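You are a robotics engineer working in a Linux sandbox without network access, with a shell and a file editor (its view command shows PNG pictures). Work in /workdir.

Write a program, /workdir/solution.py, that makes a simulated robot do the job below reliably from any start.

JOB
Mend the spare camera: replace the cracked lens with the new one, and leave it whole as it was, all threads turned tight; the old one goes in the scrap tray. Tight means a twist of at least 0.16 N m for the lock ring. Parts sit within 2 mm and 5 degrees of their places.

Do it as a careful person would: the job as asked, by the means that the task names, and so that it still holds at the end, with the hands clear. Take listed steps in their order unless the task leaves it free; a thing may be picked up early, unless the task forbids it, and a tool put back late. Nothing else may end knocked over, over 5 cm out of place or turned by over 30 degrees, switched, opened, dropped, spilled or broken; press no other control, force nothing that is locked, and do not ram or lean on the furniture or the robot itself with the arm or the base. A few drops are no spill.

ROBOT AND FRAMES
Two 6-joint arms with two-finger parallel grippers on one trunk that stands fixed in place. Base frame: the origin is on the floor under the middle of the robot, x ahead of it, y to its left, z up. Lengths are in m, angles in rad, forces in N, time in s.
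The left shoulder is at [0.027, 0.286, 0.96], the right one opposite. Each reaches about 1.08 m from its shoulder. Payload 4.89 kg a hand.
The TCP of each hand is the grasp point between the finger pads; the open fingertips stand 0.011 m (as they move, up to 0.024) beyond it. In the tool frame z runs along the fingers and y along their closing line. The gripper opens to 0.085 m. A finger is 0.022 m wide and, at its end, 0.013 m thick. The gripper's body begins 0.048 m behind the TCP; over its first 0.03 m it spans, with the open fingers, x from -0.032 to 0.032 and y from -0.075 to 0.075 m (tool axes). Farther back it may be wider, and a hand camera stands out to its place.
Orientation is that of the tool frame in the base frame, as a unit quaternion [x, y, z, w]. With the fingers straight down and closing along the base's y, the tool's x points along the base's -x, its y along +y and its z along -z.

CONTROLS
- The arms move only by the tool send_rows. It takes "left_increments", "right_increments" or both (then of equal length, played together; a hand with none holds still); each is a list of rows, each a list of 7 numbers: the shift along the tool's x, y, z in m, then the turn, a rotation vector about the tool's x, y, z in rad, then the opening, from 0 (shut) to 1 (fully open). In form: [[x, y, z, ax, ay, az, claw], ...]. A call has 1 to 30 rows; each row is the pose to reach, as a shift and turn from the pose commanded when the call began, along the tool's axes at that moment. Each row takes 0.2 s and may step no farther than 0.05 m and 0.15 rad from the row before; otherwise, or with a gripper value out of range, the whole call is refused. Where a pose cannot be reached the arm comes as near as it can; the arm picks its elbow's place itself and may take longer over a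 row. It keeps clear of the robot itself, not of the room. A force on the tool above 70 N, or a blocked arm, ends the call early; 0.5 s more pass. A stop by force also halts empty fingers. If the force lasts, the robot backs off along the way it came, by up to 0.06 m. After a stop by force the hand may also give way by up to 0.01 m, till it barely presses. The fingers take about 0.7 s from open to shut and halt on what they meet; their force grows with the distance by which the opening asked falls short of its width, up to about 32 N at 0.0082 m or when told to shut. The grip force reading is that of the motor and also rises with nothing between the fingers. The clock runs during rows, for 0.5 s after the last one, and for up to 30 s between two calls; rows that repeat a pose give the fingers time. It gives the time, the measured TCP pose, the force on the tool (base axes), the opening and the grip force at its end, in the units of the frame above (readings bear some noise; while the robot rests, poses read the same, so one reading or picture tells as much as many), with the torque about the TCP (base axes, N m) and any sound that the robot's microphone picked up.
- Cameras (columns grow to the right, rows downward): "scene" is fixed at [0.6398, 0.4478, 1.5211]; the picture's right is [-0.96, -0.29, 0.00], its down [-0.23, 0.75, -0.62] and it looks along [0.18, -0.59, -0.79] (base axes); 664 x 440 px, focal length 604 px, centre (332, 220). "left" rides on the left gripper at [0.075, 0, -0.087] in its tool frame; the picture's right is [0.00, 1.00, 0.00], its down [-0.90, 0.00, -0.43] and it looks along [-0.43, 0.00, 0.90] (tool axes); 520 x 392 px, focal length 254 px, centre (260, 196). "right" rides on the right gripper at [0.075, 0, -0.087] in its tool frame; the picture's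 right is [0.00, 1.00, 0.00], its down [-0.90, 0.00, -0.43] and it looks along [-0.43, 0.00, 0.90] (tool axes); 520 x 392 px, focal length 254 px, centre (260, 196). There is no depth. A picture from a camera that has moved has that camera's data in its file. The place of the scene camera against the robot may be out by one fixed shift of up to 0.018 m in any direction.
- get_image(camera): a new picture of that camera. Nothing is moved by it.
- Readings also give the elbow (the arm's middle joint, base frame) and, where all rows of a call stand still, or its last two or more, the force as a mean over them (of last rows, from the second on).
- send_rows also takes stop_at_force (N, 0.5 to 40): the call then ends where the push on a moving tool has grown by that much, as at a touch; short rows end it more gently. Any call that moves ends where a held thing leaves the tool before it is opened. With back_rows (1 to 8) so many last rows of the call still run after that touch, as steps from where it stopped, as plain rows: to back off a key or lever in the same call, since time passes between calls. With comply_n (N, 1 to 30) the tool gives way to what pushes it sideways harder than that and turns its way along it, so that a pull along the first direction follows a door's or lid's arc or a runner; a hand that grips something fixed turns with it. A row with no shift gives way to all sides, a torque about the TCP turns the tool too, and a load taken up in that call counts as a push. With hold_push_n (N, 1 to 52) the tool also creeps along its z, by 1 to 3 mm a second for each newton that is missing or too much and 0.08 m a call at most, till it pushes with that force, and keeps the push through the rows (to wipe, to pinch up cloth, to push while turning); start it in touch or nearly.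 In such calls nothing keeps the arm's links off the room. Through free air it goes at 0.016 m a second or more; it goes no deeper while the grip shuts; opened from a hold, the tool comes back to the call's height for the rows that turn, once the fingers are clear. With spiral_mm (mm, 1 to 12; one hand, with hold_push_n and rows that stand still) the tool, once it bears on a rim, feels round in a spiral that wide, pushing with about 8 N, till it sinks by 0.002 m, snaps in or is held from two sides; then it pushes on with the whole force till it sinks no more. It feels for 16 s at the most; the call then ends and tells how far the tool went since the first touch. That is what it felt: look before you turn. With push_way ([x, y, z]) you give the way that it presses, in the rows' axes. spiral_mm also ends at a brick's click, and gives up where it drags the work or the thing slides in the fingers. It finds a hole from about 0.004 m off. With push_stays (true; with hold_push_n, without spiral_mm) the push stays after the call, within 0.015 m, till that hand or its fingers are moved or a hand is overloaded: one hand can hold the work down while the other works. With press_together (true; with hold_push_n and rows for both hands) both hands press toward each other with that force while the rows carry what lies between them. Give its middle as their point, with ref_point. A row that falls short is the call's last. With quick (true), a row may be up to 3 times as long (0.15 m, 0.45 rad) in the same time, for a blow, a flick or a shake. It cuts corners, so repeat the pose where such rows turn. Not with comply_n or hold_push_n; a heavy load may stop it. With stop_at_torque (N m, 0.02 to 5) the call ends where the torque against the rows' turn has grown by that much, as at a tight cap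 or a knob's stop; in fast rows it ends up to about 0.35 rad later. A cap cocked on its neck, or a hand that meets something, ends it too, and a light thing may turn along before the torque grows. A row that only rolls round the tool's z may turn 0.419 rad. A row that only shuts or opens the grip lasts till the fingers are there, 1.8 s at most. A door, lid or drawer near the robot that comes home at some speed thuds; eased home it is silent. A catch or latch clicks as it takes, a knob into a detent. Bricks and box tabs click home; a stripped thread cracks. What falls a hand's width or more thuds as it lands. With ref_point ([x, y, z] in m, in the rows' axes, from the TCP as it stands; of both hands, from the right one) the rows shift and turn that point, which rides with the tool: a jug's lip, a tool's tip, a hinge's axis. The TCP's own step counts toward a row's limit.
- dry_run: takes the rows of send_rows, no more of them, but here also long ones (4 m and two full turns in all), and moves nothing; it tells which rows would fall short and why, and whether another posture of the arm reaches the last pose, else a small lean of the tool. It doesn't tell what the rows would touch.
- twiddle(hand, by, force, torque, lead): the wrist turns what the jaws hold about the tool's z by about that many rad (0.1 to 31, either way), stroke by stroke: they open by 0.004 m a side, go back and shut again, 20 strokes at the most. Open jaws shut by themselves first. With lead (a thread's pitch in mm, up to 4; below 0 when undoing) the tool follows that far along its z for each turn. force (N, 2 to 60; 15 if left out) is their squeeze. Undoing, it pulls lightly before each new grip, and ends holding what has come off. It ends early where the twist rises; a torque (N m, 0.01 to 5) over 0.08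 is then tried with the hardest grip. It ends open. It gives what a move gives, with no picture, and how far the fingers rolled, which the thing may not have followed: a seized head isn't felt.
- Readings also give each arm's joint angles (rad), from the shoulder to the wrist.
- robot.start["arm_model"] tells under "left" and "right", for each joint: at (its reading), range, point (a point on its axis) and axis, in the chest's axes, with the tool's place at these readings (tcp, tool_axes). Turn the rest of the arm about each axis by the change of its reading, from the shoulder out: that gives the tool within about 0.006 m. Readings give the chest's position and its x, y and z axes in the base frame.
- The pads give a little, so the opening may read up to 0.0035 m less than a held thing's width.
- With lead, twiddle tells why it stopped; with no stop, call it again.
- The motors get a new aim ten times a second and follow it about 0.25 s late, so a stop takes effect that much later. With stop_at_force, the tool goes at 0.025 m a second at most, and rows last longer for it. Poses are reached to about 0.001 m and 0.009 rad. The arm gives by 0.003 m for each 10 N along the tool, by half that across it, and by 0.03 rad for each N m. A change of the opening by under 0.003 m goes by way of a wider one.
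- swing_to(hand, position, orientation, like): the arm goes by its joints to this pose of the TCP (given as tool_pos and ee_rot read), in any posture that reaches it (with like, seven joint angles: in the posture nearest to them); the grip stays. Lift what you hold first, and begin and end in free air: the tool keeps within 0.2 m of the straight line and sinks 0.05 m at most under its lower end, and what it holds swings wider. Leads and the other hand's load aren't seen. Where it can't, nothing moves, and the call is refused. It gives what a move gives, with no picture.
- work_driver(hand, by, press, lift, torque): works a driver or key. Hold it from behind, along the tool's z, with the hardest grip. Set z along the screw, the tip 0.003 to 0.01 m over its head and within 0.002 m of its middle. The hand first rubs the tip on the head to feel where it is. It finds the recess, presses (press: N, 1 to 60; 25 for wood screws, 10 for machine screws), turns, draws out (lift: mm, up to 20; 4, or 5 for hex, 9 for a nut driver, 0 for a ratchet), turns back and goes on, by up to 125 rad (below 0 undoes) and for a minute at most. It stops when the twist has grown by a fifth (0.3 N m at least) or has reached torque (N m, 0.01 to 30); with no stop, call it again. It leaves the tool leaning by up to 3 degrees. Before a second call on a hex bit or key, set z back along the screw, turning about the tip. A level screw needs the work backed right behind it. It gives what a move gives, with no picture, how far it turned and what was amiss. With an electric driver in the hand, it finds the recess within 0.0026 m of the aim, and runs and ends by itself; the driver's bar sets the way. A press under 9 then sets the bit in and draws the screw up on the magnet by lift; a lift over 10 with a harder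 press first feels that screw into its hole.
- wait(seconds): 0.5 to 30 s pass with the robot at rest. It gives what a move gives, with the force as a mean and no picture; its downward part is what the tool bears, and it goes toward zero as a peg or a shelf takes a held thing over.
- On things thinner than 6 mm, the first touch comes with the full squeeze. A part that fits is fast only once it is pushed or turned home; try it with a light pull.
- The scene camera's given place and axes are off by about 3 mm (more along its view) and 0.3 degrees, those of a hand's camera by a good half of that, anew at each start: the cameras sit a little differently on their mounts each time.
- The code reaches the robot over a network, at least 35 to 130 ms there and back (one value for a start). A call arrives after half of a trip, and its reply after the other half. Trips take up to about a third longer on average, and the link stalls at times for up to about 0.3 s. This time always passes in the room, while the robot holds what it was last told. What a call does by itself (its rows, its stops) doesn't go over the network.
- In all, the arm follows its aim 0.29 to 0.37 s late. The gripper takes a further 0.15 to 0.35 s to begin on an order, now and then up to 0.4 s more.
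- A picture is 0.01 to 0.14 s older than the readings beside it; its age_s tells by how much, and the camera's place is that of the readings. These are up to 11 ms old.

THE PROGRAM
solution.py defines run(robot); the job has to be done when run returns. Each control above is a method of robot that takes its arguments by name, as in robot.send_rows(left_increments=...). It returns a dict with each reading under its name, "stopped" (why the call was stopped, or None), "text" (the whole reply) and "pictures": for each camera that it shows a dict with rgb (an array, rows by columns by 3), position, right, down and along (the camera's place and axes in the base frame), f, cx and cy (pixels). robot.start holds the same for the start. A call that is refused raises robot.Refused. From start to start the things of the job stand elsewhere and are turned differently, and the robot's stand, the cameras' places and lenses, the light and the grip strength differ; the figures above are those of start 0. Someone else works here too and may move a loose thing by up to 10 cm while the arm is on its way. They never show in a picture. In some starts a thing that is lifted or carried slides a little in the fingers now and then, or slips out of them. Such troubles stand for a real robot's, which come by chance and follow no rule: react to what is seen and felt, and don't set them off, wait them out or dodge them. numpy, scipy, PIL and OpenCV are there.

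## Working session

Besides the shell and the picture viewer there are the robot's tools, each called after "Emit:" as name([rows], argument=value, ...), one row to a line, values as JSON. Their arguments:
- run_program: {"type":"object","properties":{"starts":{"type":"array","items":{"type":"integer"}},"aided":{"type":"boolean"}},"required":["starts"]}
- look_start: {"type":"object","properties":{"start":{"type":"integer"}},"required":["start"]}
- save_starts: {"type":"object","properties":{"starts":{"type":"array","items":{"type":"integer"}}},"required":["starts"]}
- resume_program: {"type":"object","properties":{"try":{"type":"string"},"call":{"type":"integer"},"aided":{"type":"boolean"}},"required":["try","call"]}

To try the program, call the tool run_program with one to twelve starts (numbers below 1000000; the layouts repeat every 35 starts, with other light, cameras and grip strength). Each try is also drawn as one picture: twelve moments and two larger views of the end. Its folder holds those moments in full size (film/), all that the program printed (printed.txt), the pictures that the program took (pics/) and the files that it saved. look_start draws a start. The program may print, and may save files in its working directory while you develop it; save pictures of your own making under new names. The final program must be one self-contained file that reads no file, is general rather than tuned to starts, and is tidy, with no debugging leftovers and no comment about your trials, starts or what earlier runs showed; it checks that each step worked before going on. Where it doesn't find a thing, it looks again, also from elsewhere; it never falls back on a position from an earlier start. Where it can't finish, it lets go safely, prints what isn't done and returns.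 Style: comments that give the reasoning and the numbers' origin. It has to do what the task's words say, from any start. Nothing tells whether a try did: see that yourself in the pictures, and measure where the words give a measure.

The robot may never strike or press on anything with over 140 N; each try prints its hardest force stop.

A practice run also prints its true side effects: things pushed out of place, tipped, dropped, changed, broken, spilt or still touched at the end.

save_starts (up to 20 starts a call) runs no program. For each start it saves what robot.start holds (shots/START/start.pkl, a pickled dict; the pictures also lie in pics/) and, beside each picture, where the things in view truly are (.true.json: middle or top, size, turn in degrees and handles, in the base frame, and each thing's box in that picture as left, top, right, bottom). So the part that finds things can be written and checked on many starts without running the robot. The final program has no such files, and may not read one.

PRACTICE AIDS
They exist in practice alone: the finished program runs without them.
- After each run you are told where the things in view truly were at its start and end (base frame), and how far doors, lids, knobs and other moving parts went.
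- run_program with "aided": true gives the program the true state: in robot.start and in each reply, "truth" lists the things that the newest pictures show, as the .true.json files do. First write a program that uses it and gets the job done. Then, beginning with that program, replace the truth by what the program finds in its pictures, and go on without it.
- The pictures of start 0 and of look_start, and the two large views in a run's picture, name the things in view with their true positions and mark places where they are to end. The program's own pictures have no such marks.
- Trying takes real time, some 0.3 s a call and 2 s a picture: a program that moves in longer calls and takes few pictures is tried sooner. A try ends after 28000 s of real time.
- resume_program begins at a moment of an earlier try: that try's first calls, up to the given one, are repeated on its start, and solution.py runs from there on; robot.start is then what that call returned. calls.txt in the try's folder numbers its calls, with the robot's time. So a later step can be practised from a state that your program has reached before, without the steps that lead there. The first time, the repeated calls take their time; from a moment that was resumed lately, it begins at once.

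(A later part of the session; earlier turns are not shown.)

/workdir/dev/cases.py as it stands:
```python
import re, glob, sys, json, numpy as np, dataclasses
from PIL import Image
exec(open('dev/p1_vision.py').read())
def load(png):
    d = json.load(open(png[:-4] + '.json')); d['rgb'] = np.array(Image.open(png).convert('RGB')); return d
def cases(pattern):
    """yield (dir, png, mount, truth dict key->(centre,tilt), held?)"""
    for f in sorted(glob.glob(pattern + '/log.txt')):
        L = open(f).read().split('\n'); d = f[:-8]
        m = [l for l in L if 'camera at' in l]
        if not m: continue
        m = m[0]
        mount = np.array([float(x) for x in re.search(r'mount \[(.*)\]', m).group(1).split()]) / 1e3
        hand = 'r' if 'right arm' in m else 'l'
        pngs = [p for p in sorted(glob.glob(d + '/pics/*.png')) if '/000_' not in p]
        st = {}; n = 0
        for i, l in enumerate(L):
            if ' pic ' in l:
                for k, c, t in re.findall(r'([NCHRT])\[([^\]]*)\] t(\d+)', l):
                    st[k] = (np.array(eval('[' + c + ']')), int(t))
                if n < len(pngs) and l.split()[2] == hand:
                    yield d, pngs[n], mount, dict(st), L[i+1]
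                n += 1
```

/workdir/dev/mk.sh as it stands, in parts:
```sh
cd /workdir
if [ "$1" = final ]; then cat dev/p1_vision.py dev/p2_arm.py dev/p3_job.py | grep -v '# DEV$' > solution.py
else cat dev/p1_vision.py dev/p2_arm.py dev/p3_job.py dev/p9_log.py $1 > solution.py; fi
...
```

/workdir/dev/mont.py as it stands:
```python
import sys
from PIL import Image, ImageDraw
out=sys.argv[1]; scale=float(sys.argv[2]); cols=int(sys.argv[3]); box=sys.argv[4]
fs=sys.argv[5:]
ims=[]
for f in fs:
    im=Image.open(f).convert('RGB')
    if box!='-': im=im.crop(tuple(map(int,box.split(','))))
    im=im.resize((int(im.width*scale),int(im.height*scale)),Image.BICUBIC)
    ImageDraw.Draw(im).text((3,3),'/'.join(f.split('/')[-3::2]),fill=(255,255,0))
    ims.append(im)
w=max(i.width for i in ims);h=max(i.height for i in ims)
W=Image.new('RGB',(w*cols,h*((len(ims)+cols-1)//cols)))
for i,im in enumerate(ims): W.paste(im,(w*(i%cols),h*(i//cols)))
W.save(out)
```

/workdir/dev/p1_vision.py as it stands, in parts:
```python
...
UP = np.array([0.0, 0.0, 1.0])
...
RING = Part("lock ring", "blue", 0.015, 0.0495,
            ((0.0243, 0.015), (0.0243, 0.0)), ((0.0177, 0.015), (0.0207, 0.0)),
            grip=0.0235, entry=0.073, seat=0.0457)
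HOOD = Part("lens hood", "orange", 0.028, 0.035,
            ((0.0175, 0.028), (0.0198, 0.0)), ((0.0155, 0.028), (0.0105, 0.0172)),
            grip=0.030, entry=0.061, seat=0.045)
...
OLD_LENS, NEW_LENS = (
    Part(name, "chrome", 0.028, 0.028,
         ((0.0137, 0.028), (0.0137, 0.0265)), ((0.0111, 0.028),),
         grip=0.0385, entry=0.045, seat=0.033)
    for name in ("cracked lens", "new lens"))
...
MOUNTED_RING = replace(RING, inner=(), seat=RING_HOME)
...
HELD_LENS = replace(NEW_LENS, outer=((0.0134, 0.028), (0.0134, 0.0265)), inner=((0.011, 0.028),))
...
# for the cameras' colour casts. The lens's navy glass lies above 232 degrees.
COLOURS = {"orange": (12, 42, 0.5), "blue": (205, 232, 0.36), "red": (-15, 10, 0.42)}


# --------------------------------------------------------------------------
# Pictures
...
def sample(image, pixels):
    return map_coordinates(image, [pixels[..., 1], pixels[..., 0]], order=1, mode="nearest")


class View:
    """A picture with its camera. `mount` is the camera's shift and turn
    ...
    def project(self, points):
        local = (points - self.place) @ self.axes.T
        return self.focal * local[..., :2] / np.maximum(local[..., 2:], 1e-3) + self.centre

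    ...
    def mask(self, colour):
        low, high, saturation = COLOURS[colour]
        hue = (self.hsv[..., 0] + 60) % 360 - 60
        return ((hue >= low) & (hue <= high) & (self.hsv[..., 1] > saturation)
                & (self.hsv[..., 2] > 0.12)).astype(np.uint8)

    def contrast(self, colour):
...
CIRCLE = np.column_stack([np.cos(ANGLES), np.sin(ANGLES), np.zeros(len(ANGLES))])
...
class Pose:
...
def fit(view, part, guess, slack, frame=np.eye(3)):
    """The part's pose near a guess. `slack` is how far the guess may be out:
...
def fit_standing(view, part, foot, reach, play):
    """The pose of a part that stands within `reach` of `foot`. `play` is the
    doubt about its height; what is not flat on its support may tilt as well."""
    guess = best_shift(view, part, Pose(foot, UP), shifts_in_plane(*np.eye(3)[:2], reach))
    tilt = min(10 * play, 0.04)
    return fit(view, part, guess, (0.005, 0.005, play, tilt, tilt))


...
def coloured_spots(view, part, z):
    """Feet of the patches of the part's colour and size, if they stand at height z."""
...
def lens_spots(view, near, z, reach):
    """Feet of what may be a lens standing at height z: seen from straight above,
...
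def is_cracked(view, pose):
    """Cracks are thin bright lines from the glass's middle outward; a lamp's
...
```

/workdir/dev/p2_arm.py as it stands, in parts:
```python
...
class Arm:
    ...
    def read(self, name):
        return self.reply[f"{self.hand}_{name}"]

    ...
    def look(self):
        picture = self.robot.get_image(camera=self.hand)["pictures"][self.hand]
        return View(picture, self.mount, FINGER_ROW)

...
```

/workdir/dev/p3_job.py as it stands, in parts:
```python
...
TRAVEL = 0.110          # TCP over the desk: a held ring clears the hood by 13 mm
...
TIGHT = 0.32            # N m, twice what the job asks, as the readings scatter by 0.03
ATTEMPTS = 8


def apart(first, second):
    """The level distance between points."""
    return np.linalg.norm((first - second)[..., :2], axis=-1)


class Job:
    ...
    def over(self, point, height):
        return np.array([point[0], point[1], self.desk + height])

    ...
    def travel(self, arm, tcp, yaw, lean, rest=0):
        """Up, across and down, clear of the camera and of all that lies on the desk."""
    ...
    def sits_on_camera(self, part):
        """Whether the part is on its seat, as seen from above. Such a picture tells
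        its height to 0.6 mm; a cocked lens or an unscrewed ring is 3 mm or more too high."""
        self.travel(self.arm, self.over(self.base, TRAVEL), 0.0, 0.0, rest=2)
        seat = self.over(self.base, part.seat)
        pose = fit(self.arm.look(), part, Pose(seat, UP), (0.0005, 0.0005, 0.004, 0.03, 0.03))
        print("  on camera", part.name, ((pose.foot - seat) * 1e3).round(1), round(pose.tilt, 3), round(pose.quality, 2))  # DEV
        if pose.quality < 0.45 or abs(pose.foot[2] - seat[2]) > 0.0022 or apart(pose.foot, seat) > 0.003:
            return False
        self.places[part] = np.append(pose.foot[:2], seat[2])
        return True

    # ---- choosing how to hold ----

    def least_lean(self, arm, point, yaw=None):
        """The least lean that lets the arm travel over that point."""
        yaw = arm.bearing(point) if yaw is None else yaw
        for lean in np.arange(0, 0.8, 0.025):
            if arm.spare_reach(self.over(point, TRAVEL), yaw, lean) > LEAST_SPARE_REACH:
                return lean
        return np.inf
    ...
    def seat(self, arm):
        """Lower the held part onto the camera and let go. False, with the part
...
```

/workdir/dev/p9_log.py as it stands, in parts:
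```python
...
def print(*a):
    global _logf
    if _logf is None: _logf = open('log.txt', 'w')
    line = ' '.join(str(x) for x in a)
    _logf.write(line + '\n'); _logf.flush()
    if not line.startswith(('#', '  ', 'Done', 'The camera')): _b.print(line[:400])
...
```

Emit:
run_program(starts=[35,36,37,38,39,40,41,42,43,44,45,46], aided=true)

```text
start 35: the program ran to its end; ended at 453 s after 144 calls; force stops 0; side effects: none; picture: runs/021_start35/film.png
truly, at the start (base frame, m): new lens middle [0.852, -0.151, 0.764], turned 141.0 degrees; lens hood middle [0.88, -0.04, 0.809], turned -90.0 degrees; lock ring middle [0.88, -0.04, 0.799], turned -90.0 degrees; cracked lens middle [0.88, -0.04, 0.797], turned -90.0 degrees; scrap tray top [0.91, 0.13, 0.754], turned -90.0 degrees
truly, at the end (base frame, m): new lens middle [0.88, -0.04, 0.797], turned 86.0 degrees; lens hood middle [0.88, -0.04, 0.809], turned -92.0 degrees; lock ring middle [0.88, -0.04, 0.799], turned -88.0 degrees; cracked lens middle [0.907, 0.133, 0.768], turned -65.0 degrees; scrap tray top [0.911, 0.13, 0.754], turned -90.0 degrees

start 36: the program ran to its end; ended at 448 s after 143 calls; force stops 0; side effects: none; picture: runs/021_start36/film.png
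truly, at the start (base frame, m): new lens middle [0.859, -0.168, 0.764], turned 128.0 degrees; lens hood middle [0.88, -0.04, 0.809], turned -90.0 degrees; lock ring middle [0.88, -0.04, 0.799], turned -90.0 degrees; cracked lens middle [0.88, -0.04, 0.797], turned -90.0 degrees; scrap tray top [0.91, 0.13, 0.754], turned -90.0 degrees
truly, at the end (base frame, m): new lens middle [0.88, -0.04, 0.797], turned 128.0 degrees; lens hood middle [0.88, -0.04, 0.809], turned -99.0 degrees; lock ring middle [0.88, -0.04, 0.799], turned -95.0 degrees; cracked lens middle [0.907, 0.127, 0.768], turned -69.0 degrees; scrap tray top [0.91, 0.13, 0.754], turned -90.0 degrees

start 37: the program ran to its end; ended at 474 s after 143 calls; force stops 0; side effects: none; picture: runs/021_start37/film.png
truly, at the start (base frame, m): new lens middle [0.78, -0.104, 0.764], turned 31.0 degrees; lens hood middle [0.83, 0.01, 0.809], turned -90.0 degrees; lock ring middle [0.83, 0.01, 0.799], turned -90.0 degrees; cracked lens middle [0.83, 0.01, 0.797], turned -90.0 degrees; scrap tray top [0.86, 0.18, 0.754], turned -90.0 degrees; scrap tray middle [0.86, 0.18, 0.761], turned -90.0 degrees; computer mouse middle [1.02, -0.165, 0.769], turned -82.0 degrees
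truly, at the end (base frame, m): new lens middle [0.83, 0.01, 0.797], turned 36.0 degrees; lens hood middle [0.83, 0.01, 0.809], turned -87.0 degrees; lock ring middle [0.83, 0.01, 0.799], turned -167.0 degrees; cracked lens middle [0.861, 0.182, 0.768], turned -90.0 degrees; scrap tray top [0.86, 0.18, 0.754], turned -90.0 degrees

start 38: the program ran to its end; ended at 467 s after 152 calls; force stops 0; side effects: none; picture: runs/021_start38/film.png
truly, at the start (base frame, m): new lens middle [0.825, -0.205, 0.764], turned 8.0 degrees; lens hood middle [0.88, -0.09, 0.809], turned -90.0 degrees; lock ring middle [0.88, -0.09, 0.799], turned -90.0 degrees; cracked lens middle [0.88, -0.09, 0.797], turned -90.0 degrees; scrap tray top [0.91, 0.08, 0.754], turned -90.0 degrees; scrap tray middle [0.91, 0.08, 0.761], turned -90.0 degrees
truly, at the end (base frame, m): new lens middle [0.88, -0.091, 0.797], turned -2.0 degrees; lens hood middle [0.88, -0.09, 0.809], turned -73.0 degrees; lock ring middle [0.88, -0.09, 0.799], turned -97.0 degrees; cracked lens middle [0.911, 0.078, 0.768], turned -81.0 degrees; scrap tray top [0.91, 0.08, 0.754], turned -90.0 degrees

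start 39: the program ran to its end; ended at 434 s after 142 calls; force stops 0; side effects: none; picture: runs/021_start39/film.png
truly, at the start (base frame, m): new lens middle [0.724, -0.151, 0.764], turned -165.0 degrees; lens hood middle [0.73, -0.04, 0.809], turned -90.0 degrees; lock ring middle [0.73, -0.04, 0.799], turned -90.0 degrees; cracked lens middle [0.73, -0.04, 0.797], turned -90.0 degrees; scrap tray top [0.76, 0.13, 0.754], turned -90.0 degrees; scrap tray middle [0.76, 0.13, 0.761], turned -90.0 degrees; keyboard middle [0.96, 0.09, 0.763], turned -87.0 degrees
truly, at the end (base frame, m): new lens middle [0.73, -0.04, 0.797], turned 154.0 degrees; lens hood middle [0.73, -0.04, 0.809], turned -76.0 degrees; lock ring middle [0.73, -0.04, 0.799], turned -73.0 degrees; cracked lens middle [0.76, 0.131, 0.768], turned -90.0 degrees; scrap tray top [0.76, 0.13, 0.754], turned -90.0 degrees

start 40: the program ran to its end; ended at 421 s after 136 calls; force stops 0; side effects: none; picture: runs/021_start40/film.png
truly, at the start (base frame, m): new lens middle [0.841, -0.259, 0.764], turned -92.0 degrees; lens hood middle [0.78, -0.09, 0.809], turned -90.0 degrees; lock ring middle [0.78, -0.09, 0.799], turned -90.0 degrees; cracked lens middle [0.78, -0.09, 0.797], turned -90.0 degrees; scrap tray top [0.728, -0.241, 0.754], turned 77.0 degrees; scrap tray middle [0.728, -0.241, 0.761], turned 77.0 degrees; keyboard middle [1.01, 0.04, 0.763], turned -87.0 degrees
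truly, at the end (base frame, m): new lens middle [0.78, -0.09, 0.797], turned -92.0 degrees; lens hood middle [0.78, -0.09, 0.809], turned -86.0 degrees; lock ring middle [0.78, -0.09, 0.799], turned -55.0 degrees; cracked lens middle [0.73, -0.241, 0.768], turned -101.0 degrees; scrap tray top [0.728, -0.241, 0.754], turned 77.0 degrees; scrap tray middle [0.728, -0.241, 0.761], turned 77.0 degrees

start 41: the program ran to its end; ended at 1250 s after 339 calls; force stops 0; side effects: none; picture: runs/021_start41/film.png
truly, at the start (base frame, m): new lens middle [0.927, -0.235, 0.764], turned -6.0 degrees; lens hood middle [0.88, -0.14, 0.809], turned -90.0 degrees; lock ring middle [0.88, -0.14, 0.799], turned -90.0 degrees; cracked lens middle [0.88, -0.14, 0.797], turned -90.0 degrees; scrap tray top [0.91, 0.03, 0.754], turned -90.0 degrees
truly, at the end (base frame, m): new lens middle [0.88, -0.14, 0.797], turned 34.0 degrees; lens hood middle [0.881, -0.14, 0.809], turned -84.0 degrees; lock ring middle [0.88, -0.14, 0.803], turned 73.0 degrees; cracked lens middle [0.908, 0.032, 0.768], turned -88.0 degrees; scrap tray top [0.91, 0.03, 0.754], turned -90.0 degrees
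Stopped: the lock ring does not go on. Not done: put the lock ring back; tighten the lock ring; see that the cracked lens is still in the tray

start 42: the program ran to its end; ended at 433 s after 140 calls; force stops 0; side effects: none; picture: runs/021_start42/film.png
truly, at the start (base frame, m): new lens middle [0.817, -0.261, 0.764], turned -29.0 degrees; lens hood middle [0.88, -0.14, 0.809], turned -90.0 degrees; lock ring middle [0.88, -0.14, 0.799], turned -90.0 degrees; cracked lens middle [0.88, -0.14, 0.797], turned -90.0 degrees; scrap tray top [0.792, -0.097, 0.757], turned 32.0 degrees; scrap tray middle [0.792, -0.097, 0.764], turned 32.0 degrees
truly, at the end (base frame, m): new lens middle [0.88, -0.14, 0.797], turned -45.0 degrees; lens hood middle [0.88, -0.14, 0.809], turned -88.0 degrees; lock ring middle [0.88, -0.14, 0.799], turned -107.0 degrees; cracked lens middle [0.792, -0.096, 0.771], turned -146.0 degrees; scrap tray top [0.792, -0.097, 0.757], turned 32.0 degrees

start 43: the program ran to its end; ended at 442 s after 143 calls; force stops 0; side effects: none; picture: runs/021_start43/film.png
truly, at the start (base frame, m): new lens middle [0.91, -0.361, 0.764], turned -161.0 degrees; lens hood middle [0.88, -0.14, 0.809], turned -90.0 degrees; lock ring middle [0.88, -0.14, 0.799], turned -90.0 degrees; cracked lens middle [0.88, -0.14, 0.797], turned -90.0 degrees; scrap tray top [0.853, -0.262, 0.754], turned 34.0 degrees; scrap tray middle [0.853, -0.262, 0.761], turned 34.0 degrees
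truly, at the end (base frame, m): new lens middle [0.88, -0.14, 0.797], turned -153.0 degrees; lens hood middle [0.88, -0.14, 0.809], turned -110.0 degrees; lock ring middle [0.88, -0.14, 0.799], turned -104.0 degrees; cracked lens middle [0.854, -0.261, 0.768], turned -147.0 degrees; scrap tray top [0.853, -0.262, 0.754], turned 34.0 degrees

start 44: the program ran to its end; ended at 439 s after 147 calls; force stops 0; side effects: none; picture: runs/021_start44/film.png
truly, at the start (base frame, m): new lens middle [0.829, -0.043, 0.764], turned -114.0 degrees; lens hood middle [0.73, 0.01, 0.809], turned -90.0 degrees; lock ring middle [0.73, 0.01, 0.799], turned -90.0 degrees; cracked lens middle [0.73, 0.01, 0.797], turned -90.0 degrees; scrap tray top [0.667, -0.109, 0.754], turned 104.0 degrees; scrap tray middle [0.667, -0.109, 0.761], turned 104.0 degrees; keyboard middle [0.96, 0.14, 0.763], turned -87.0 degrees
truly, at the end (base frame, m): new lens middle [0.73, 0.01, 0.797], turned -117.0 degrees; lens hood middle [0.73, 0.01, 0.809], turned -90.0 degrees; lock ring middle [0.73, 0.01, 0.799], turned -114.0 degrees; cracked lens middle [0.67, -0.11, 0.768], turned -73.0 degrees; scrap tray top [0.667, -0.109, 0.754], turned 104.0 degrees; scrap tray middle [0.667, -0.109, 0.761], turned 104.0 degrees

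start 45: the program ran to its end; ended at 460 s after 141 calls; force stops 0; side effects: none; picture: runs/021_start45/film.png
truly, at the start (base frame, m): new lens middle [0.888, -0.249, 0.764], turned -157.0 degrees; lens hood middle [0.83, -0.04, 0.809], turned -90.0 degrees; lock ring middle [0.83, -0.04, 0.799], turned -90.0 degrees; cracked lens middle [0.83, -0.04, 0.797], turned -90.0 degrees; scrap tray top [0.86, 0.13, 0.754], turned -90.0 degrees; scrap tray middle [0.86, 0.13, 0.761], turned -90.0 degrees
truly, at the end (base frame, m): new lens middle [0.83, -0.04, 0.797], turned -155.0 degrees; lens hood middle [0.83, -0.04, 0.809], turned -94.0 degrees; lock ring middle [0.83, -0.04, 0.799], turned -87.0 degrees; cracked lens middle [0.863, 0.132, 0.768], turned -89.0 degrees; scrap tray top [0.86, 0.13, 0.754], turned -90.0 degrees

start 46: the program ran to its end; ended at 450 s after 155 calls; force stops 0; side effects: none; picture: runs/021_start46/film.png
truly, at the start (base frame, m): new lens middle [0.844, -0.249, 0.764], turned 152.0 degrees; lens hood middle [0.78, -0.09, 0.809], turned -90.0 degrees; lock ring middle [0.78, -0.09, 0.799], turned -90.0 degrees; cracked lens middle [0.78, -0.09, 0.797], turned -90.0 degrees; scrap tray top [0.81, 0.08, 0.754], turned -90.0 degrees; scrap tray middle [0.81, 0.08, 0.761], turned -90.0 degrees; computer mouse middle [0.97, -0.265, 0.769], turned -82.0 degrees
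truly, at the end (base frame, m): new lens middle [0.78, -0.09, 0.797], turned 152.0 degrees; lens hood middle [0.78, -0.09, 0.809], turned -102.0 degrees; lock ring middle [0.78, -0.09, 0.799], turned -120.0 degrees; cracked lens middle [0.811, 0.08, 0.768], turned -90.0 degrees; scrap tray top [0.81, 0.08, 0.754], turned -90.0 degrees
The lens hood slipped out of the fingers.
```

```bash
cd /workdir && grep -v '^#' runs/021_start41/log.txt | cut -c1-160 | sed -n 14,80p; grep -h "on camera" runs/021_*/log.txt | grep ring | sort | awk '{print $NF}' | sort -n | tr '\n' ' '
```

```text
Done: put in the new lens
  poses lens hood [([0.7923, -0.0284, 0.7488], 0.86)]
  held lens hood [ 2.  -0.7 -3.1] [-0.035  0.002  0.999] 0.8
  above seat 13.5
  above seat -2.5
  on camera lens hood [ 0.8  0.9 -1.2] 0.024 0.92
Done: put the hood back
  poses lock ring [([0.8428, -0.268, 0.7488], 0.85)]
  held lock ring [-0.9 -0.5 -0.7] [0.001 0.    1.   ] 0.69
  lip 0 1.1
  lip 1 1.2
  lip 2 7.6
  above seat -0.3
  on camera lock ring [-0.4  0.  -0.2] 0.023 0.38
  on camera lens hood [ 0.1  0.5 -0.6] 0.034 0.74
  poses lock ring [([0.8806, -0.1407, 0.7952], 0.59), ([0.8806, -0.1407, 0.7953], 0.59), ([0.8805, -0.1407, 0.7956], 0.59)]
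  held lock ring [-1.1 -0.4 -3.1] [0.011 0.    1.   ] 0.73
  lip 0 1.3
  lip 1 2.1
  lip 2 6.9
  above seat -0.7
  on camera lock ring [-0.6 -0.  -0.3] 0.027 0.38
  on camera lens hood [ 0.   0.  -0.5] 0.039 0.74
  poses lock ring [([0.8801, -0.1404, 0.7952], 0.58), ([0.8801, -0.1404, 0.7953], 0.58), ([0.88, -0.1405, 0.7955], 0.57)]
  held lock ring [ 0.2 -0.7 -1.4] [0.005 0.009 1.   ] 0.74
  lip 0 1.6
  lip 1 2.7
  lip 2 2.7
  lip 3 4.5
  lip 4 4.9
  above seat -0.6
  on camera lock ring [-0.5 -0.2 -0.2] 0.012 0.42
  on camera lens hood [-0.6 -0.1 -0.8] 0.037 0.71
  poses lock ring [([0.8803, -0.1403, 0.795], 0.59), ([0.8803, -0.1403, 0.7952], 0.59), ([0.8802, -0.1404, 0.7952], 0.59)]
  held lock ring [-0.8 -0.3 -0.9] [-0.003 -0.006  1.   ] 0.72
  lip 0 1.4
  lip 1 2.8
  lip 2 7.0
  above seat -0.3
  on camera lock ring [-0.6 -0.  -0.1] 0.041 0.41
  on camera lens hood [-0.4 -0.  -1.2] 0.04 0.71
  poses lock ring [([0.8802, -0.1404, 0.7955], 0.64), ([0.8802, -0.1404, 0.7956], 0.64), ([0.8801, -0.1403, 0.7958], 0.64)]
  held lock ring [-0.  -0.7 -2.7] [ 0.002 -0.001  1.   ] 0.73
  lip 0 1.1
  lip 1 1.1
  lip 2 1.0
  lip 3 4.5
  lip 4 5.9
  above seat 0.6
  on camera lock ring [-0.6 -0.1  0. ] 0.033 0.38
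  on camera lens hood [-0.1  0.2 -0.8] 0.043 0.64
  poses lock ring [([0.8804, -0.1405, 0.7952], 0.59), ([0.8804, -0.1405, 0.7953], 0.59), ([0.8803, -0.1405, 0.7956], 0.58)]
  poses lock ring []
  poses lock ring [([0.8806, -0.1405, 0.7955], 0.64), ([0.8806, -0.1405, 0.7956], 0.64), ([0.8804, -0.1403, 0.7957], 0.61)]
  poses lock ring [([0.8804, -0.1405, 0.7956], 0.62), ([0.8803, -0.1404, 0.7957], 0.61), ([0.8803, -0.1405, 0.7959], 0.62)]
  poses lock ring [([0.8805, -0.1404, 0.7958], 0.64), ([0.8805, -0.1404, 0.7959], 0.64), ([0.8805, -0.1405, 0.7961], 0.64)]
  held lock ring [ 0.4 -0.6 -1.9] [-0.003  0.003  1.   ] 0.71
  lip 0 1.6
  lip 1 5.4
  above seat -0.4
  on camera lock ring [-0.6 -0.1  0.1] 0.017 0.36
  on camera lens hood [ 0.5 -0.1 -0.5] 0.034 0.75
  poses lock ring []
  poses lock ring [([0.8803, -0.1403, 0.7956], 0.58), ([0.8802, -0.1404, 0.7955], 0.57), ([0.8801, -0.1404, 0.7957], 0.57)]
  held lock ring [-0.  -0.6 -1.1] [0.004 0.004 1.   ] 0.71
  lip 0 1.3
  lip 1 1.3
0.36 0.38 0.38 0.38 0.38 0.38 0.41 0.42 0.61 0.64 0.64 0.64 0.65 0.65 0.65 0.65 0.66 0.66 0.66 0.66 0.68 0.68 0.68 0.69 0.69 0.69 0.69 0.69 0.7 0.7 
```

```bash
cd /workdir && grep -n -B8 -A22 "slipped" runs/021_start46/log.txt | cut -c1-200
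```

```text
50-#45 se r t175 780.7,-90.2,824.3 F1,1,-0 w53.0 sf3.0 
51-#46 se r t177 780.7,-90.1,824.5 F0,-0,0 w35.3  
52-#47 se r t180 780.4,-90.1,859.6 F-0,-0,0 w35.3 sf12 
53-#48 se r t181 780.3,-90.1,859.4 F-0,1,-0 w35.3 sf12 
54-#49 se r t184 693.9,22.5,860.7 F-0,0,-0 w35.3  
55-#50 pic r H[0.693,0.023,0.845] t0 y-90.0 rel[-0.9,0.5,-15.7]
56-  held lens hood [-0.7 -0.1 -1.2] [ 0.007 -0.006  1.   ] 0.85
57-#51 se r t187 695.6,22.7,801.9 F-0,-2,0 w0.0 sf3.0 row 14: TOUCH
58:The lens hood slipped out of the fingers.
59-#52 wa r t190 695.5,22.6,802.0 F-0,0,0 w0.0 seconds2 
60-#53 se r t192 695.7,21.3,859.3 F-1,-1,0 w0.0  
61-#54 se r t193 804.2,-92.8,957.6 F0,1,1 w85.2  
62-#55 pic r H[0.692,0.022,0.764] t0 y-100.0
63-#56 se r t195 693.5,-141.4,959.5 F0,0,0 w85.2  
64-#57 pic r 
65-#58 se r t197 727.8,22.3,908.9 F0,0,0 w85.2  
66-#59 pic r 
67-  poses lens hood [([0.6922, 0.0215, 0.7497], 1.0)]
68-#60 se r t198 690.5,20.0,861.1 F1,0,-1 w53.3  
69-#61 se r t201 690.6,20.0,809.9 F0,-1,-0 w53.3 sf6.0 
70-#62 pic r 
71-#63 se r t204 691.6,20.5,780.3 F0,0,0 w53.3 sf3.0 
72-#64 pic r 
73-#65 se r t206 691.6,20.5,780.5 F-0,-0,-0 w35.3  
74-#66 se r t209 690.8,21.9,859.1 F1,-0,0 w35.3  
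75-#67 se r t211 681.0,-98.5,859.2 F-0,0,-1 w35.3  
76-#68 pic r H[0.681,-0.099,0.843] t0 y-92.0 rel[0.0,-0.5,-16.2]
77-  held lens hood [ 0.4 -0.2 -1.9] [0.002 0.003 1.   ] 0.9
78-#69 se r t215 680.7,-98.3,793.0 F-0,-1,-0 w35.3 sf3.0 
79-#70 se r t217 681.0,-98.1,780.5 F-0,-1,0 w35.3 sf3.0 row 9: TOUCH
80-#71 se r t218 680.2,-98.6,780.7 F0,1,1 w49.8  
```

```bash
cd /workdir && cat > dev/hue.py <<'E'
exec(open('dev/cases.py').read())
np.set_printoptions(linewidth=200,suppress=True)
seen=set(); crops=[]
for d,png,mount,st,nxt in list(cases('runs/021_*'))+list(cases('runs/020_*'))+list(cases('runs/014_*')):
    if 'on camera lock ring' not in nxt or d in seen: continue
    seen.add(d)
    v=View(load(png),mount); c=st['R'][0]; foot=c-UP*0.0075
    pts=np.vstack([foot+CIRCLE*0.021+UP*0.015]); px=v.project(pts); px=px[px[:,1]<np.percentile(px[:,1],60)]
    hsv=np.array([sample(v.hsv[...,i],px) for i in range(3)]).T
    hp=v.project(st['H'][0]+UP*0.014+CIRCLE*0.0165); hh=np.array([sample(v.hsv[...,i],hp) for i in range(3)]).T
    print(d[5:],nxt.split()[-1],'ring',np.percentile(hsv,[10,50,90],axis=0).T.round(2).ravel(),'hood',np.median(hh,0).round(2))
    if d.endswith(('41','40','42')):
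        x,y=v.project(c).astype(int); m=v.mask('blue')[y-70:y+70,x-70:x+70]
        crops.append(np.vstack([v.rgb[y-70:y+70,x-70:x+70],np.dstack([m*255]*3)]))
Image.fromarray(np.hstack(crops).astype(np.uint8)).resize((1260,840),Image.BICUBIC).save('dev/m.png')
E
python3 dev/hue.py
```

```text
021_start35 0.68 ring [220.61 222.37 223.9    0.53   0.57   0.6    0.39   0.44   0.48] hood [20.92  0.7   0.75]
021_start36 0.69 ring [220.18 222.56 226.42   0.54   0.59   0.63   0.52   0.55   0.56] hood [23.5   0.7   0.73]
021_start37 0.7 ring [219.95 221.64 222.89   0.59   0.63   0.66   0.66   0.72   0.77] hood [26.48  0.6   0.89]
021_start38 0.68 ring [220.76 223.2  226.11   0.54   0.58   0.61   0.54   0.57   0.59] hood [21.83  0.68  0.76]
021_start39 0.69 ring [220.59 221.78 223.76   0.59   0.61   0.64   0.48   0.5    0.53] hood [22.9   0.65  0.71]
021_start40 0.69 ring [221.81 224.44 228.21   0.53   0.58   0.63   0.66   0.68   0.7 ] hood [22.06  0.65  0.88]
021_start41 0.38 ring [219.76 221.7  225.9    0.47   0.52   0.56   0.8    0.85   0.88] hood [29.31  0.56  0.97]
021_start42 0.7 ring [219.74 222.98 227.49   0.51   0.55   0.62   0.47   0.48   0.55] hood [22.38  0.68  0.73]
021_start43 0.69 ring [221.28 223.13 227.08   0.53   0.57   0.62   0.65   0.68   0.72] hood [25.63  0.56  0.97]
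021_start44 0.68 ring [221.81 223.77 228.27   0.5    0.56   0.58   0.6    0.64   0.66] hood [23.09  0.7   0.87]
021_start45 0.66 ring [220.76 222.64 224.1    0.52   0.55   0.57   0.51   0.54   0.58] hood [23.63  0.69  0.94]
021_start46 0.69 ring [221.22 222.7  224.03   0.6    0.62   0.65   0.45   0.48   0.49] hood [22.35  0.63  0.65]
020_start10 0.68 ring [221.93 223.53 225.18   0.55   0.57   0.62   0.48   0.52   0.58] hood [22.22  0.7   0.83]
020_start13 0.69 ring [222.73 225.75 231.53   0.48   0.54   0.59   0.59   0.62   0.63] hood [22.6   0.69  0.92]
020_start3 0.69 ring [221.28 224.52 227.7    0.51   0.54   0.59   0.49   0.53   0.54] hood [22.53  0.72  0.91]
020_start30 0.66 ring [218.45 219.34 220.35   0.59   0.6    0.64   0.44   0.62   0.63] hood [24.3   0.74  0.89]
020_start4 0.69 ring [220.87 222.4  223.52   0.57   0.63   0.65   0.48   0.55   0.65] hood [21.89  0.65  0.85]
020_start6 0.68 ring [222.36 224.56 227.62   0.57   0.61   0.66   0.52   0.56   0.58] hood [22.35  0.71  0.83]
```

View /workdir/dev/m.png

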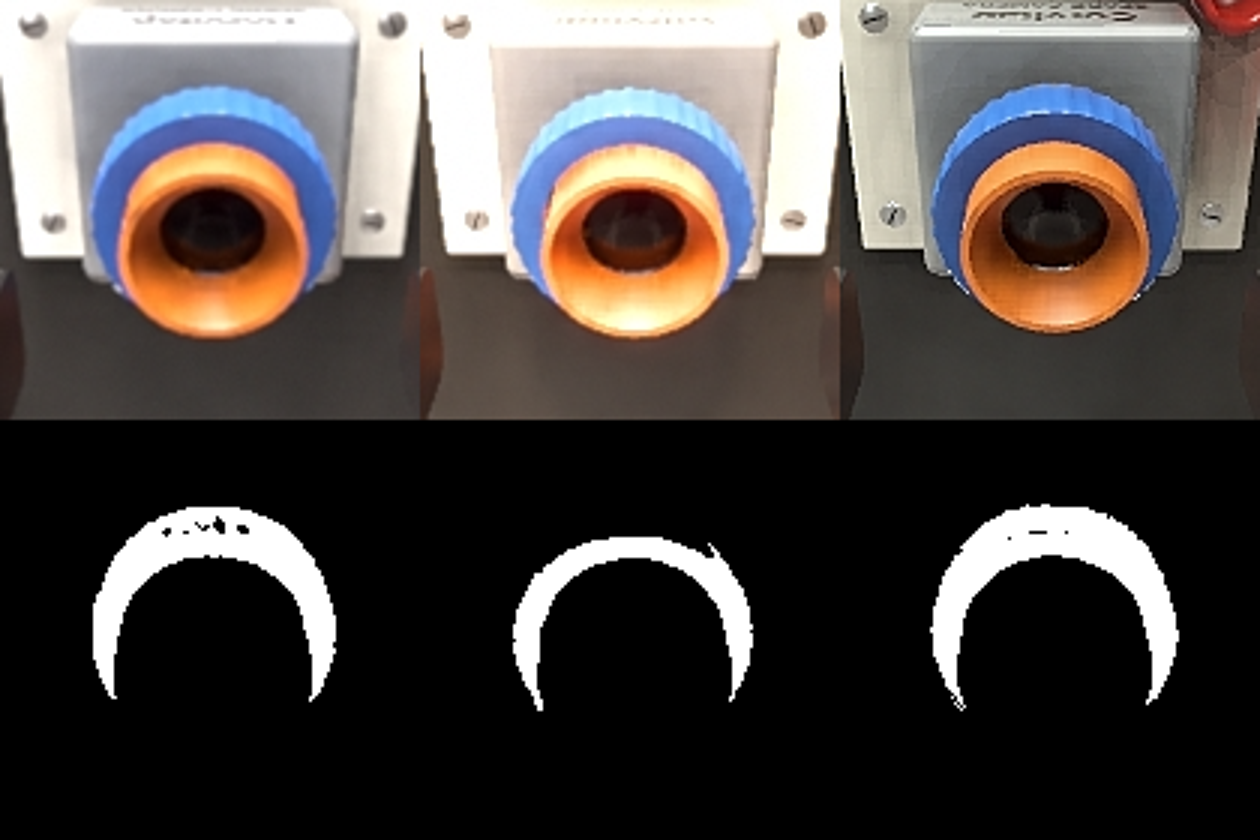

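```bash
cd /workdir && cat > dev/hue2.py <<'E'
exec(open('dev/cases.py').read())
np.set_printoptions(linewidth=200,suppress=True)
out=[]
for i,(d,png,mount,st,nxt) in enumerate(cases('runs/021_start41')):
    if 'on camera lock ring' in nxt:
        v=View(load(png),mount); x,y=v.project(st['R'][0]).astype(int)
        for yy in range(y-46,y+46,4): print(yy-y,v.rgb[yy,x].astype(int),v.hsv[yy,x].round(2))
        break
E
python3 dev/hue2.py; python3 dev/mont.py dev/m.png 1 3 - $(ls runs/021_start41/pics/*right.png | sed -n '2p;10p;12p;13p;21p;23p')
```

```text
-46 [195 182 174] [22.86  0.11  0.76]
-42 [172 176 181] [213.33   0.05   0.71]
-38 [185 239 253] [192.35   0.27   0.99]
-34 [204 250 255] [185.88   0.2    1.  ]
-30 [119 146 223] [224.42   0.47   0.87]
-26 [111 135 215] [226.15   0.48   0.84]
-22 [226 170 169] [1.05 0.25 0.89]
-18 [255 241 176] [49.37  0.31  1.  ]
-14 [255 255 210] [60.    0.18  1.  ]
-10 [255 187 115] [30.86  0.55  1.  ]
-6 [61  0  0] [0.   1.   0.24]
-2 [41  6  8] [356.57   0.85   0.16]
2 [45 22 22] [0.   0.51 0.18]
6 [44 25 22] [8.18 0.5  0.17]
10 [50 32 27] [13.04  0.46  0.2 ]
14 [91 37 14] [17.92  0.85  0.36]
18 [81 28  9] [15.83  0.89  0.32]
22 [239 152  93] [24.25  0.61  0.94]
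26 [255 181 101] [31.17  0.6   1.  ]
30 [255 218 150] [38.86  0.41  1.  ]
34 [255 255 207] [60.    0.19  1.  ]
38 [255 255 243] [60.    0.05  1.  ]
42 [179 117  74] [24.57  0.59  0.7 ]
```

View /workdir/dev/m.png

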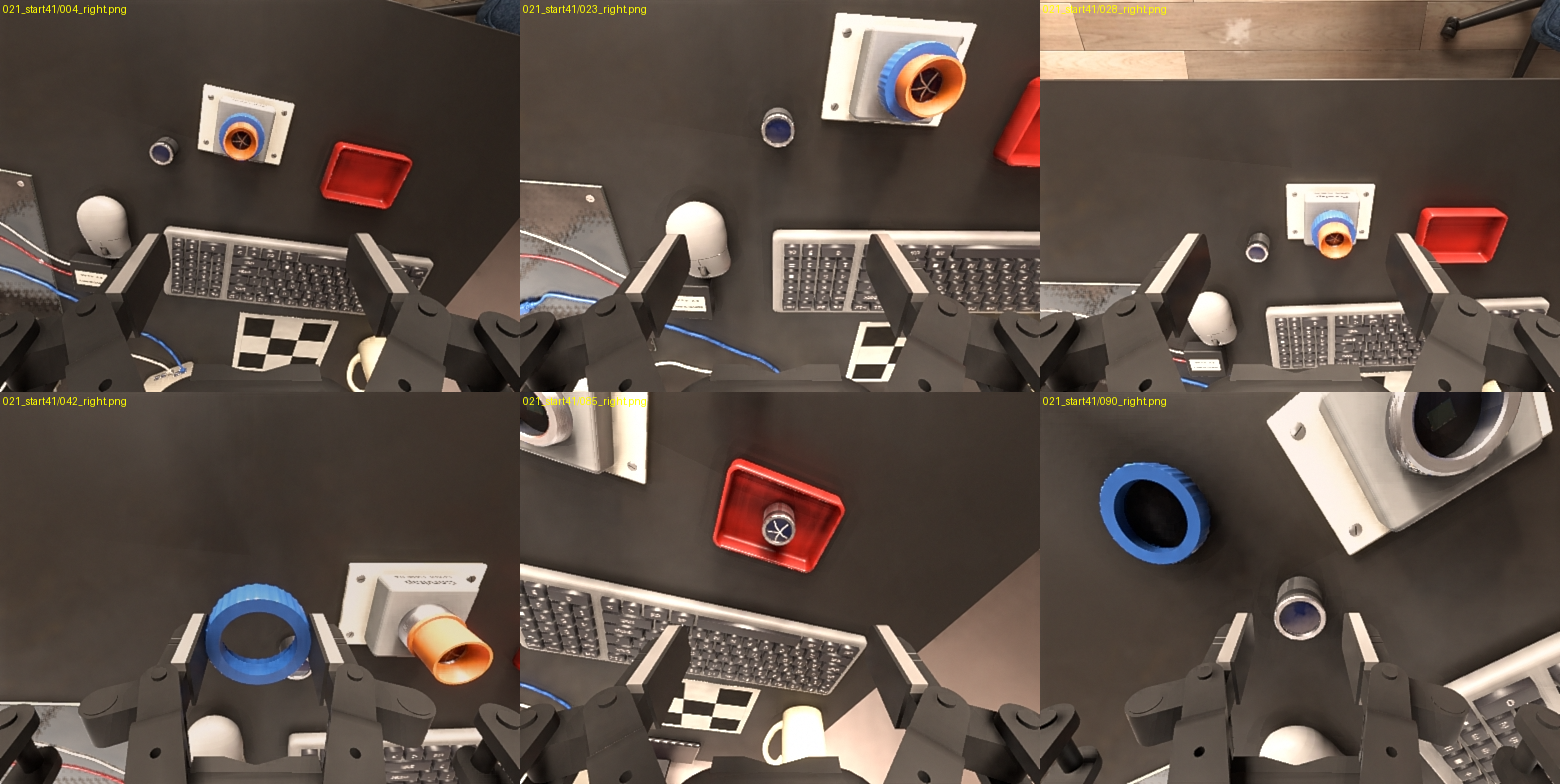

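```bash
cd /workdir && python3 - <<'E'
p='dev/p1_vision.py'; s=open(p).read()
s=s.replace("""COLOURS = {"orange": (12, 42, 0.5), "blue": (205, 232, 0.36), "red": (-15, 10, 0.42)}
""","""COLOURS = {"orange": (12, 42, 0.5), "blue": (205, 232, 0.36), "red": (-15, 10, 0.42)}
# Where the light overexposes one channel, they pale toward yellow, cyan and pink.
PALED = {"orange": (12, 58, 0.36), "blue": (178, 232, 0.17), "red": (-15, 10, 0.32)}
""")
s=s.replace("""        low, high, saturation = COLOURS[colour]
        hue = (self.hsv[..., 0] + 60) % 360 - 60
        return ((hue >= low) & (hue <= high) & (self.hsv[..., 1] > saturation)
                & (self.hsv[..., 2] > 0.12)).astype(np.uint8)
""","""        hue, saturation, value = np.moveaxis(self.hsv, 2, 0)
        hue = (hue + 60) % 360 - 60
        mask = np.zeros(hue.shape, bool)
        for (low, high, least), darkest in ((COLOURS[colour], 0.12), (PALED[colour], 0.93)):
            mask |= (hue >= low) & (hue <= high) & (saturation > least) & (value > darkest)
        return mask.astype(np.uint8)
""")
open(p,'w').write(s)
p='dev/p3_job.py'; s=open(p).read()
a=s.index("        self.travel(self.arm, self.over(self.base, TRAVEL), 0.0, 0.0, rest=2)\n        seat =")
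b=s.index("    # ---- choosing how to hold")
s=s[:a]+'''        seat = self.over(self.base, part.seat)
        for yaw in (0.0, 1.5):      # glare may spoil the view from one side
            self.travel(self.arm, self.over(self.base, TRAVEL), yaw, 0.0, rest=2)
            pose = fit(self.arm.look(), part, Pose(seat, UP), (0.0005, 0.0005, 0.004, 0.03, 0.03))
            print("  on camera", part.name, ((pose.foot - seat) * 1e3).round(1), round(pose.tilt, 3), round(pose.quality, 2))  # DEV
            if (pose.quality > GOOD_FIT and apart(pose.foot, seat) < 0.003
                    and abs(pose.foot[2] - seat[2]) < 0.0022):
                self.places[part] = np.append(pose.foot[:2], seat[2])
                return True
        return False

'''+s[b:]
s=s.replace("ATTEMPTS = 8\n","GOOD_FIT = 0.4          # share of an outline on edges: 0.65 to 1 on the part, under 0.3 off it\nATTEMPTS = 8\n")
open(p,'w').write(s)
E
cat > dev/pert.py <<'E'
exec(open('dev/cases.py').read())
import collections,random
rng=np.random.default_rng(0)
def pert(d,gain,cast,blur,noise):
    x=(d['rgb']/255.)**2.2*gain*np.array(cast); x=np.clip(x,0,1)**(1/2.2)*255
    if blur: x=cv2.GaussianBlur(x,(0,0),blur)
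    return dict(d,rgb=np.clip(x+rng.normal(0,noise,x.shape),0,255))
V={'as is':(1,(1,1,1),0,0),'bright':(1.6,(1,1,1),0,0),'dark':(0.4,(1,1,1),0,3),'warm':(1,(1.15,1,0.85),0,0),'cool':(1,(0.85,1,1.15),0,0),'blur':(1,(1,1,1),1.0,2)}
g=collections.defaultdict(list)
P={'N':NEW_LENS,'H':HOOD,'R':RING,'C':OLD_LENS}
for d,png,mount,st,nxt in list(cases('runs/020_*'))+list(cases('runs/021_*')):
    if not nxt.startswith('  '): continue
    k=[k for k,p in P.items() if p.name in nxt]
    if not k: continue
    k=k[0]; part=P[k]; kind=nxt.split()[0]
    if st[k][1]>3 or len(g[(kind,k,'as is',d)])>=1: continue
    foot=st[k][0]-UP*part.height/2
    if kind=='poses' and foot[2]>0.76: continue
    pic=load(png)
    for name,a in V.items():
        v=View(pert(pic,*a),mount,228)
        if kind=='on': q=fit(v,MOUNTED_RING if k=='R' else part,Pose(foot,UP),(0.0005,0.0005,0.004,0.03,0.03)); found=1
        elif kind=='held': q=fit(v,HELD_LENS if k in 'NC' else part,Pose(foot,UP),(0.002,0.002,0.004,0.05,0.05)); found=1
        else:
            foot[2]=0.75
            sp=lens_spots(v,foot,0.75,0.1) if k in 'NC' else coloured_spots(v,part,0.75)
            sp=[x for x in sp if np.linalg.norm(x-foot)<0.012]; found=len(sp)>0
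            q=fit_standing(v,part,sp[0] if sp else foot,0.012,0.00005)
            if k=='N' and is_cracked(v,q): found=0
        g[(kind,k,name,d)].append((found,q.quality,np.linalg.norm((q.foot-foot)[:2])*1e3,abs(q.foot-foot)[2]*1e3))
h=collections.defaultdict(list)
for (kind,k,name,d),r in g.items(): h[(kind,k,name)]+=r
for kk in sorted({x[:2] for x in h}):
    print(kk,' | '.join('%s %d/%d q%.2f xy%.1f z%.1f'%(n,a[:,0].sum(),len(a),a[:,1].min(),a[:,2].max(),a[:,3].max()) for n in V for a in [np.array(h[kk+(n,)])]))
E
time python3 dev/pert.py
```

```text
('held', 'C') as is 5/5 q0.55 xy6.7 z3.9 | bright 5/5 q0.71 xy9.9 z4.6 | dark 5/5 q0.47 xy5.2 z3.0 | warm 5/5 q0.55 xy6.7 z3.9 | cool 5/5 q0.55 xy6.7 z3.9 | blur 5/5 q0.56 xy6.6 z3.7
('held', 'H') as is 18/18 q0.76 xy2.6 z3.6 | bright 18/18 q0.74 xy3.5 z4.7 | dark 18/18 q0.68 xy2.7 z4.2 | warm 18/18 q0.75 xy2.5 z3.7 | cool 18/18 q0.75 xy3.4 z5.0 | blur 18/18 q0.73 xy2.6 z4.3
('held', 'N') as is 18/18 q0.00 xy5.5 z1.9 | bright 18/18 q0.00 xy5.5 z1.9 | dark 18/18 q0.00 xy5.6 z1.9 | warm 18/18 q0.00 xy5.5 z1.9 | cool 18/18 q0.00 xy5.5 z1.9 | blur 18/18 q0.00 xy5.6 z2.1
('held', 'R') as is 18/18 q0.87 xy1.5 z2.6 | bright 18/18 q0.87 xy1.5 z2.5 | dark 18/18 q0.77 xy1.5 z2.6 | warm 18/18 q0.73 xy1.5 z2.7 | cool 18/18 q0.89 xy1.5 z2.6 | blur 18/18 q0.81 xy1.6 z2.7
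('on', 'H') as is 18/18 q0.96 xy1.4 z2.5 | bright 18/18 q0.80 xy1.8 z2.4 | dark 18/18 q0.87 xy1.3 z2.4 | warm 18/18 q0.94 xy1.6 z2.5 | cool 18/18 q0.79 xy1.5 z2.7 | blur 18/18 q0.94 xy1.4 z2.5
('on', 'N') as is 18/18 q0.81 xy1.1 z1.5 | bright 18/18 q0.76 xy1.0 z1.3 | dark 18/18 q0.81 xy1.1 z1.5 | warm 18/18 q0.81 xy1.1 z1.5 | cool 18/18 q0.81 xy1.1 z1.5 | blur 18/18 q0.85 xy1.2 z2.0
('on', 'R') as is 18/18 q0.66 xy0.7 z1.4 | bright 18/18 q0.35 xy1.3 z1.9 | dark 18/18 q0.36 xy0.7 z1.5 | warm 18/18 q0.28 xy0.8 z1.6 | cool 18/18 q0.68 xy0.8 z1.1 | blur 18/18 q0.64 xy0.8 z1.3
('poses', 'H') as is 18/18 q0.88 xy1.3 z0.0 | bright 18/18 q0.63 xy1.4 z0.0 | dark 18/18 q0.86 xy1.3 z0.0 | warm 18/18 q0.88 xy1.3 z0.0 | cool 18/18 q0.77 xy1.3 z0.0 | blur 18/18 q0.92 xy1.2 z0.0
('poses', 'N') as is 18/18 q0.88 xy1.2 z0.0 | bright 18/18 q0.90 xy1.1 z0.0 | dark 18/18 q0.88 xy1.2 z0.0 | warm 18/18 q0.88 xy1.2 z0.0 | cool 18/18 q0.88 xy1.2 z0.0 | blur 18/18 q0.90 xy1.3 z0.0
('poses', 'R') as is 18/18 q0.55 xy3.5 z0.0 | bright 18/18 q0.48 xy3.0 z0.0 | dark 18/18 q0.52 xy3.5 z0.0 | warm 18/18 q0.53 xy3.5 z0.0 | cool 18/18 q0.56 xy3.4 z0.0 | blur 18/18 q0.54 xy3.4 z0.0
real	1m46.803s
user	1m43.489s
sys	0m4.427s
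```

```bash
cd /workdir && cat > dev/x.py <<'E'
exec(open('dev/cases.py').read())
P={'N':NEW_LENS,'H':HOOD,'R':RING,'C':OLD_LENS}
crops=[]
for d,png,mount,st,nxt in list(cases('runs/020_*'))+list(cases('runs/021_*')):
    if not nxt.startswith(('  held','  poses lock')): continue
    k=[k for k,p in P.items() if p.name in nxt][0]; part=P[k]
    foot=st[k][0]-UP*part.height/2
    if 'poses' in nxt and foot[2]>0.76: continue
    v=View(load(png),mount,228)
    if 'held' in nxt: q=fit(v,HELD_LENS if k in 'NC' else part,Pose(foot,UP),(0.002,0.002,0.004,0.05,0.05))
    else: q=fit_standing(v,part,np.append(foot[:2],0.75),0.012,0.00005)
    if q.quality<0.66 or np.linalg.norm(q.foot-foot)>0.0035:
        print(png,k,st[k],((q.foot-foot)*1e3).round(1),round(q.quality,2),nxt)
        x,y=v.project(st[k][0]).astype(int); im=v.rgb.copy()
        c=im[max(0,y-60):y+60,max(0,x-60):x+60]
        if c.shape[:2]==(120,120): crops.append(c)
Image.fromarray(np.hstack(crops[:8]).astype(np.uint8)).resize((200*len(crops[:8]),200),Image.BICUBIC).save('dev/m.png')
E
python3 dev/x.py
```

```text
runs/020_start13/pics/078_right.png C (array([0.772, 0.055, 0.835]), 0) [ 0.7  6.6 -3.9] 0.55   held cracked lens [ 1.9  0.3 -2.3] [-0.03  -0.001  1.   ] 0.71
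runs/021_start38/pics/080_right.png N (array([ 0.825, -0.205,  0.764]), 0) [0. 0. 0.] 0.0   held new lens [ 0.9 -0.  -2.2] [-0.004  0.001  1.   ] 0.82
runs/021_start39/pics/078_right.png N (array([ 0.724, -0.151,  0.764]), 0) [0. 0. 0.] 0.0   held new lens [ 1.7  0.2 -2.4] [-0.014  0.002  1.   ] 0.92
runs/021_start41/pics/062_right.png H (array([ 0.794, -0.029,  0.844]), 0) [ 2.6 -0.2 -3.4] 0.76   held lens hood [ 2.1 -0.5 -2.7] [-0.035 -0.001  0.999] 0.76
runs/021_start41/pics/078_right.png N (array([ 0.927, -0.235,  0.764]), 0) [0. 0. 0.] 0.0   held new lens [ 0.3 -0.5 -1.3] [-0.014  0.002  1.   ] 0.75
runs/021_start41/pics/116_right.png H (array([ 0.879, -0.141,  0.845]), 0) [ 3.3 -0.4 -3.8] 0.79   held lens hood [ 2.  -0.7 -3.1] [-0.035  0.002  0.999] 0.8
runs/021_start42/pics/078_right.png N (array([ 0.817, -0.261,  0.764]), 0) [-0.9 -0.2 -1.8] 0.09   held new lens [ 2.3 -0.2 -1.1] [-0.035 -0.019  0.999] 0.84
runs/021_start43/pics/078_right.png N (array([ 0.91 , -0.361,  0.764]), 0) [-2.   5.1  1.3] 0.92   held new lens [ 1.3 -0.2  0.6] [-0.013 -0.008  1.   ] 0.98
runs/021_start43/pics/130_right.png R (array([ 0.842, -0.01 ,  0.757]), 0) [-1.9  3.   0.5] 0.55   poses lock ring []
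runs/021_start44/pics/062_right.png H (array([ 0.788, -0.124,  0.844]), 0) [ 1.4  0.8 -3.6] 0.82   held lens hood [ 2.8  0.6 -4.4] [-0.027 -0.005  1.   ] 0.88
runs/021_start46/pics/098_right.png N (array([ 0.844, -0.249,  0.764]), 0) [0. 0. 0.] 0.0   held new lens [ 1.7  0.  -1.9] [-0.02   0.004  1.   ] 0.95
```

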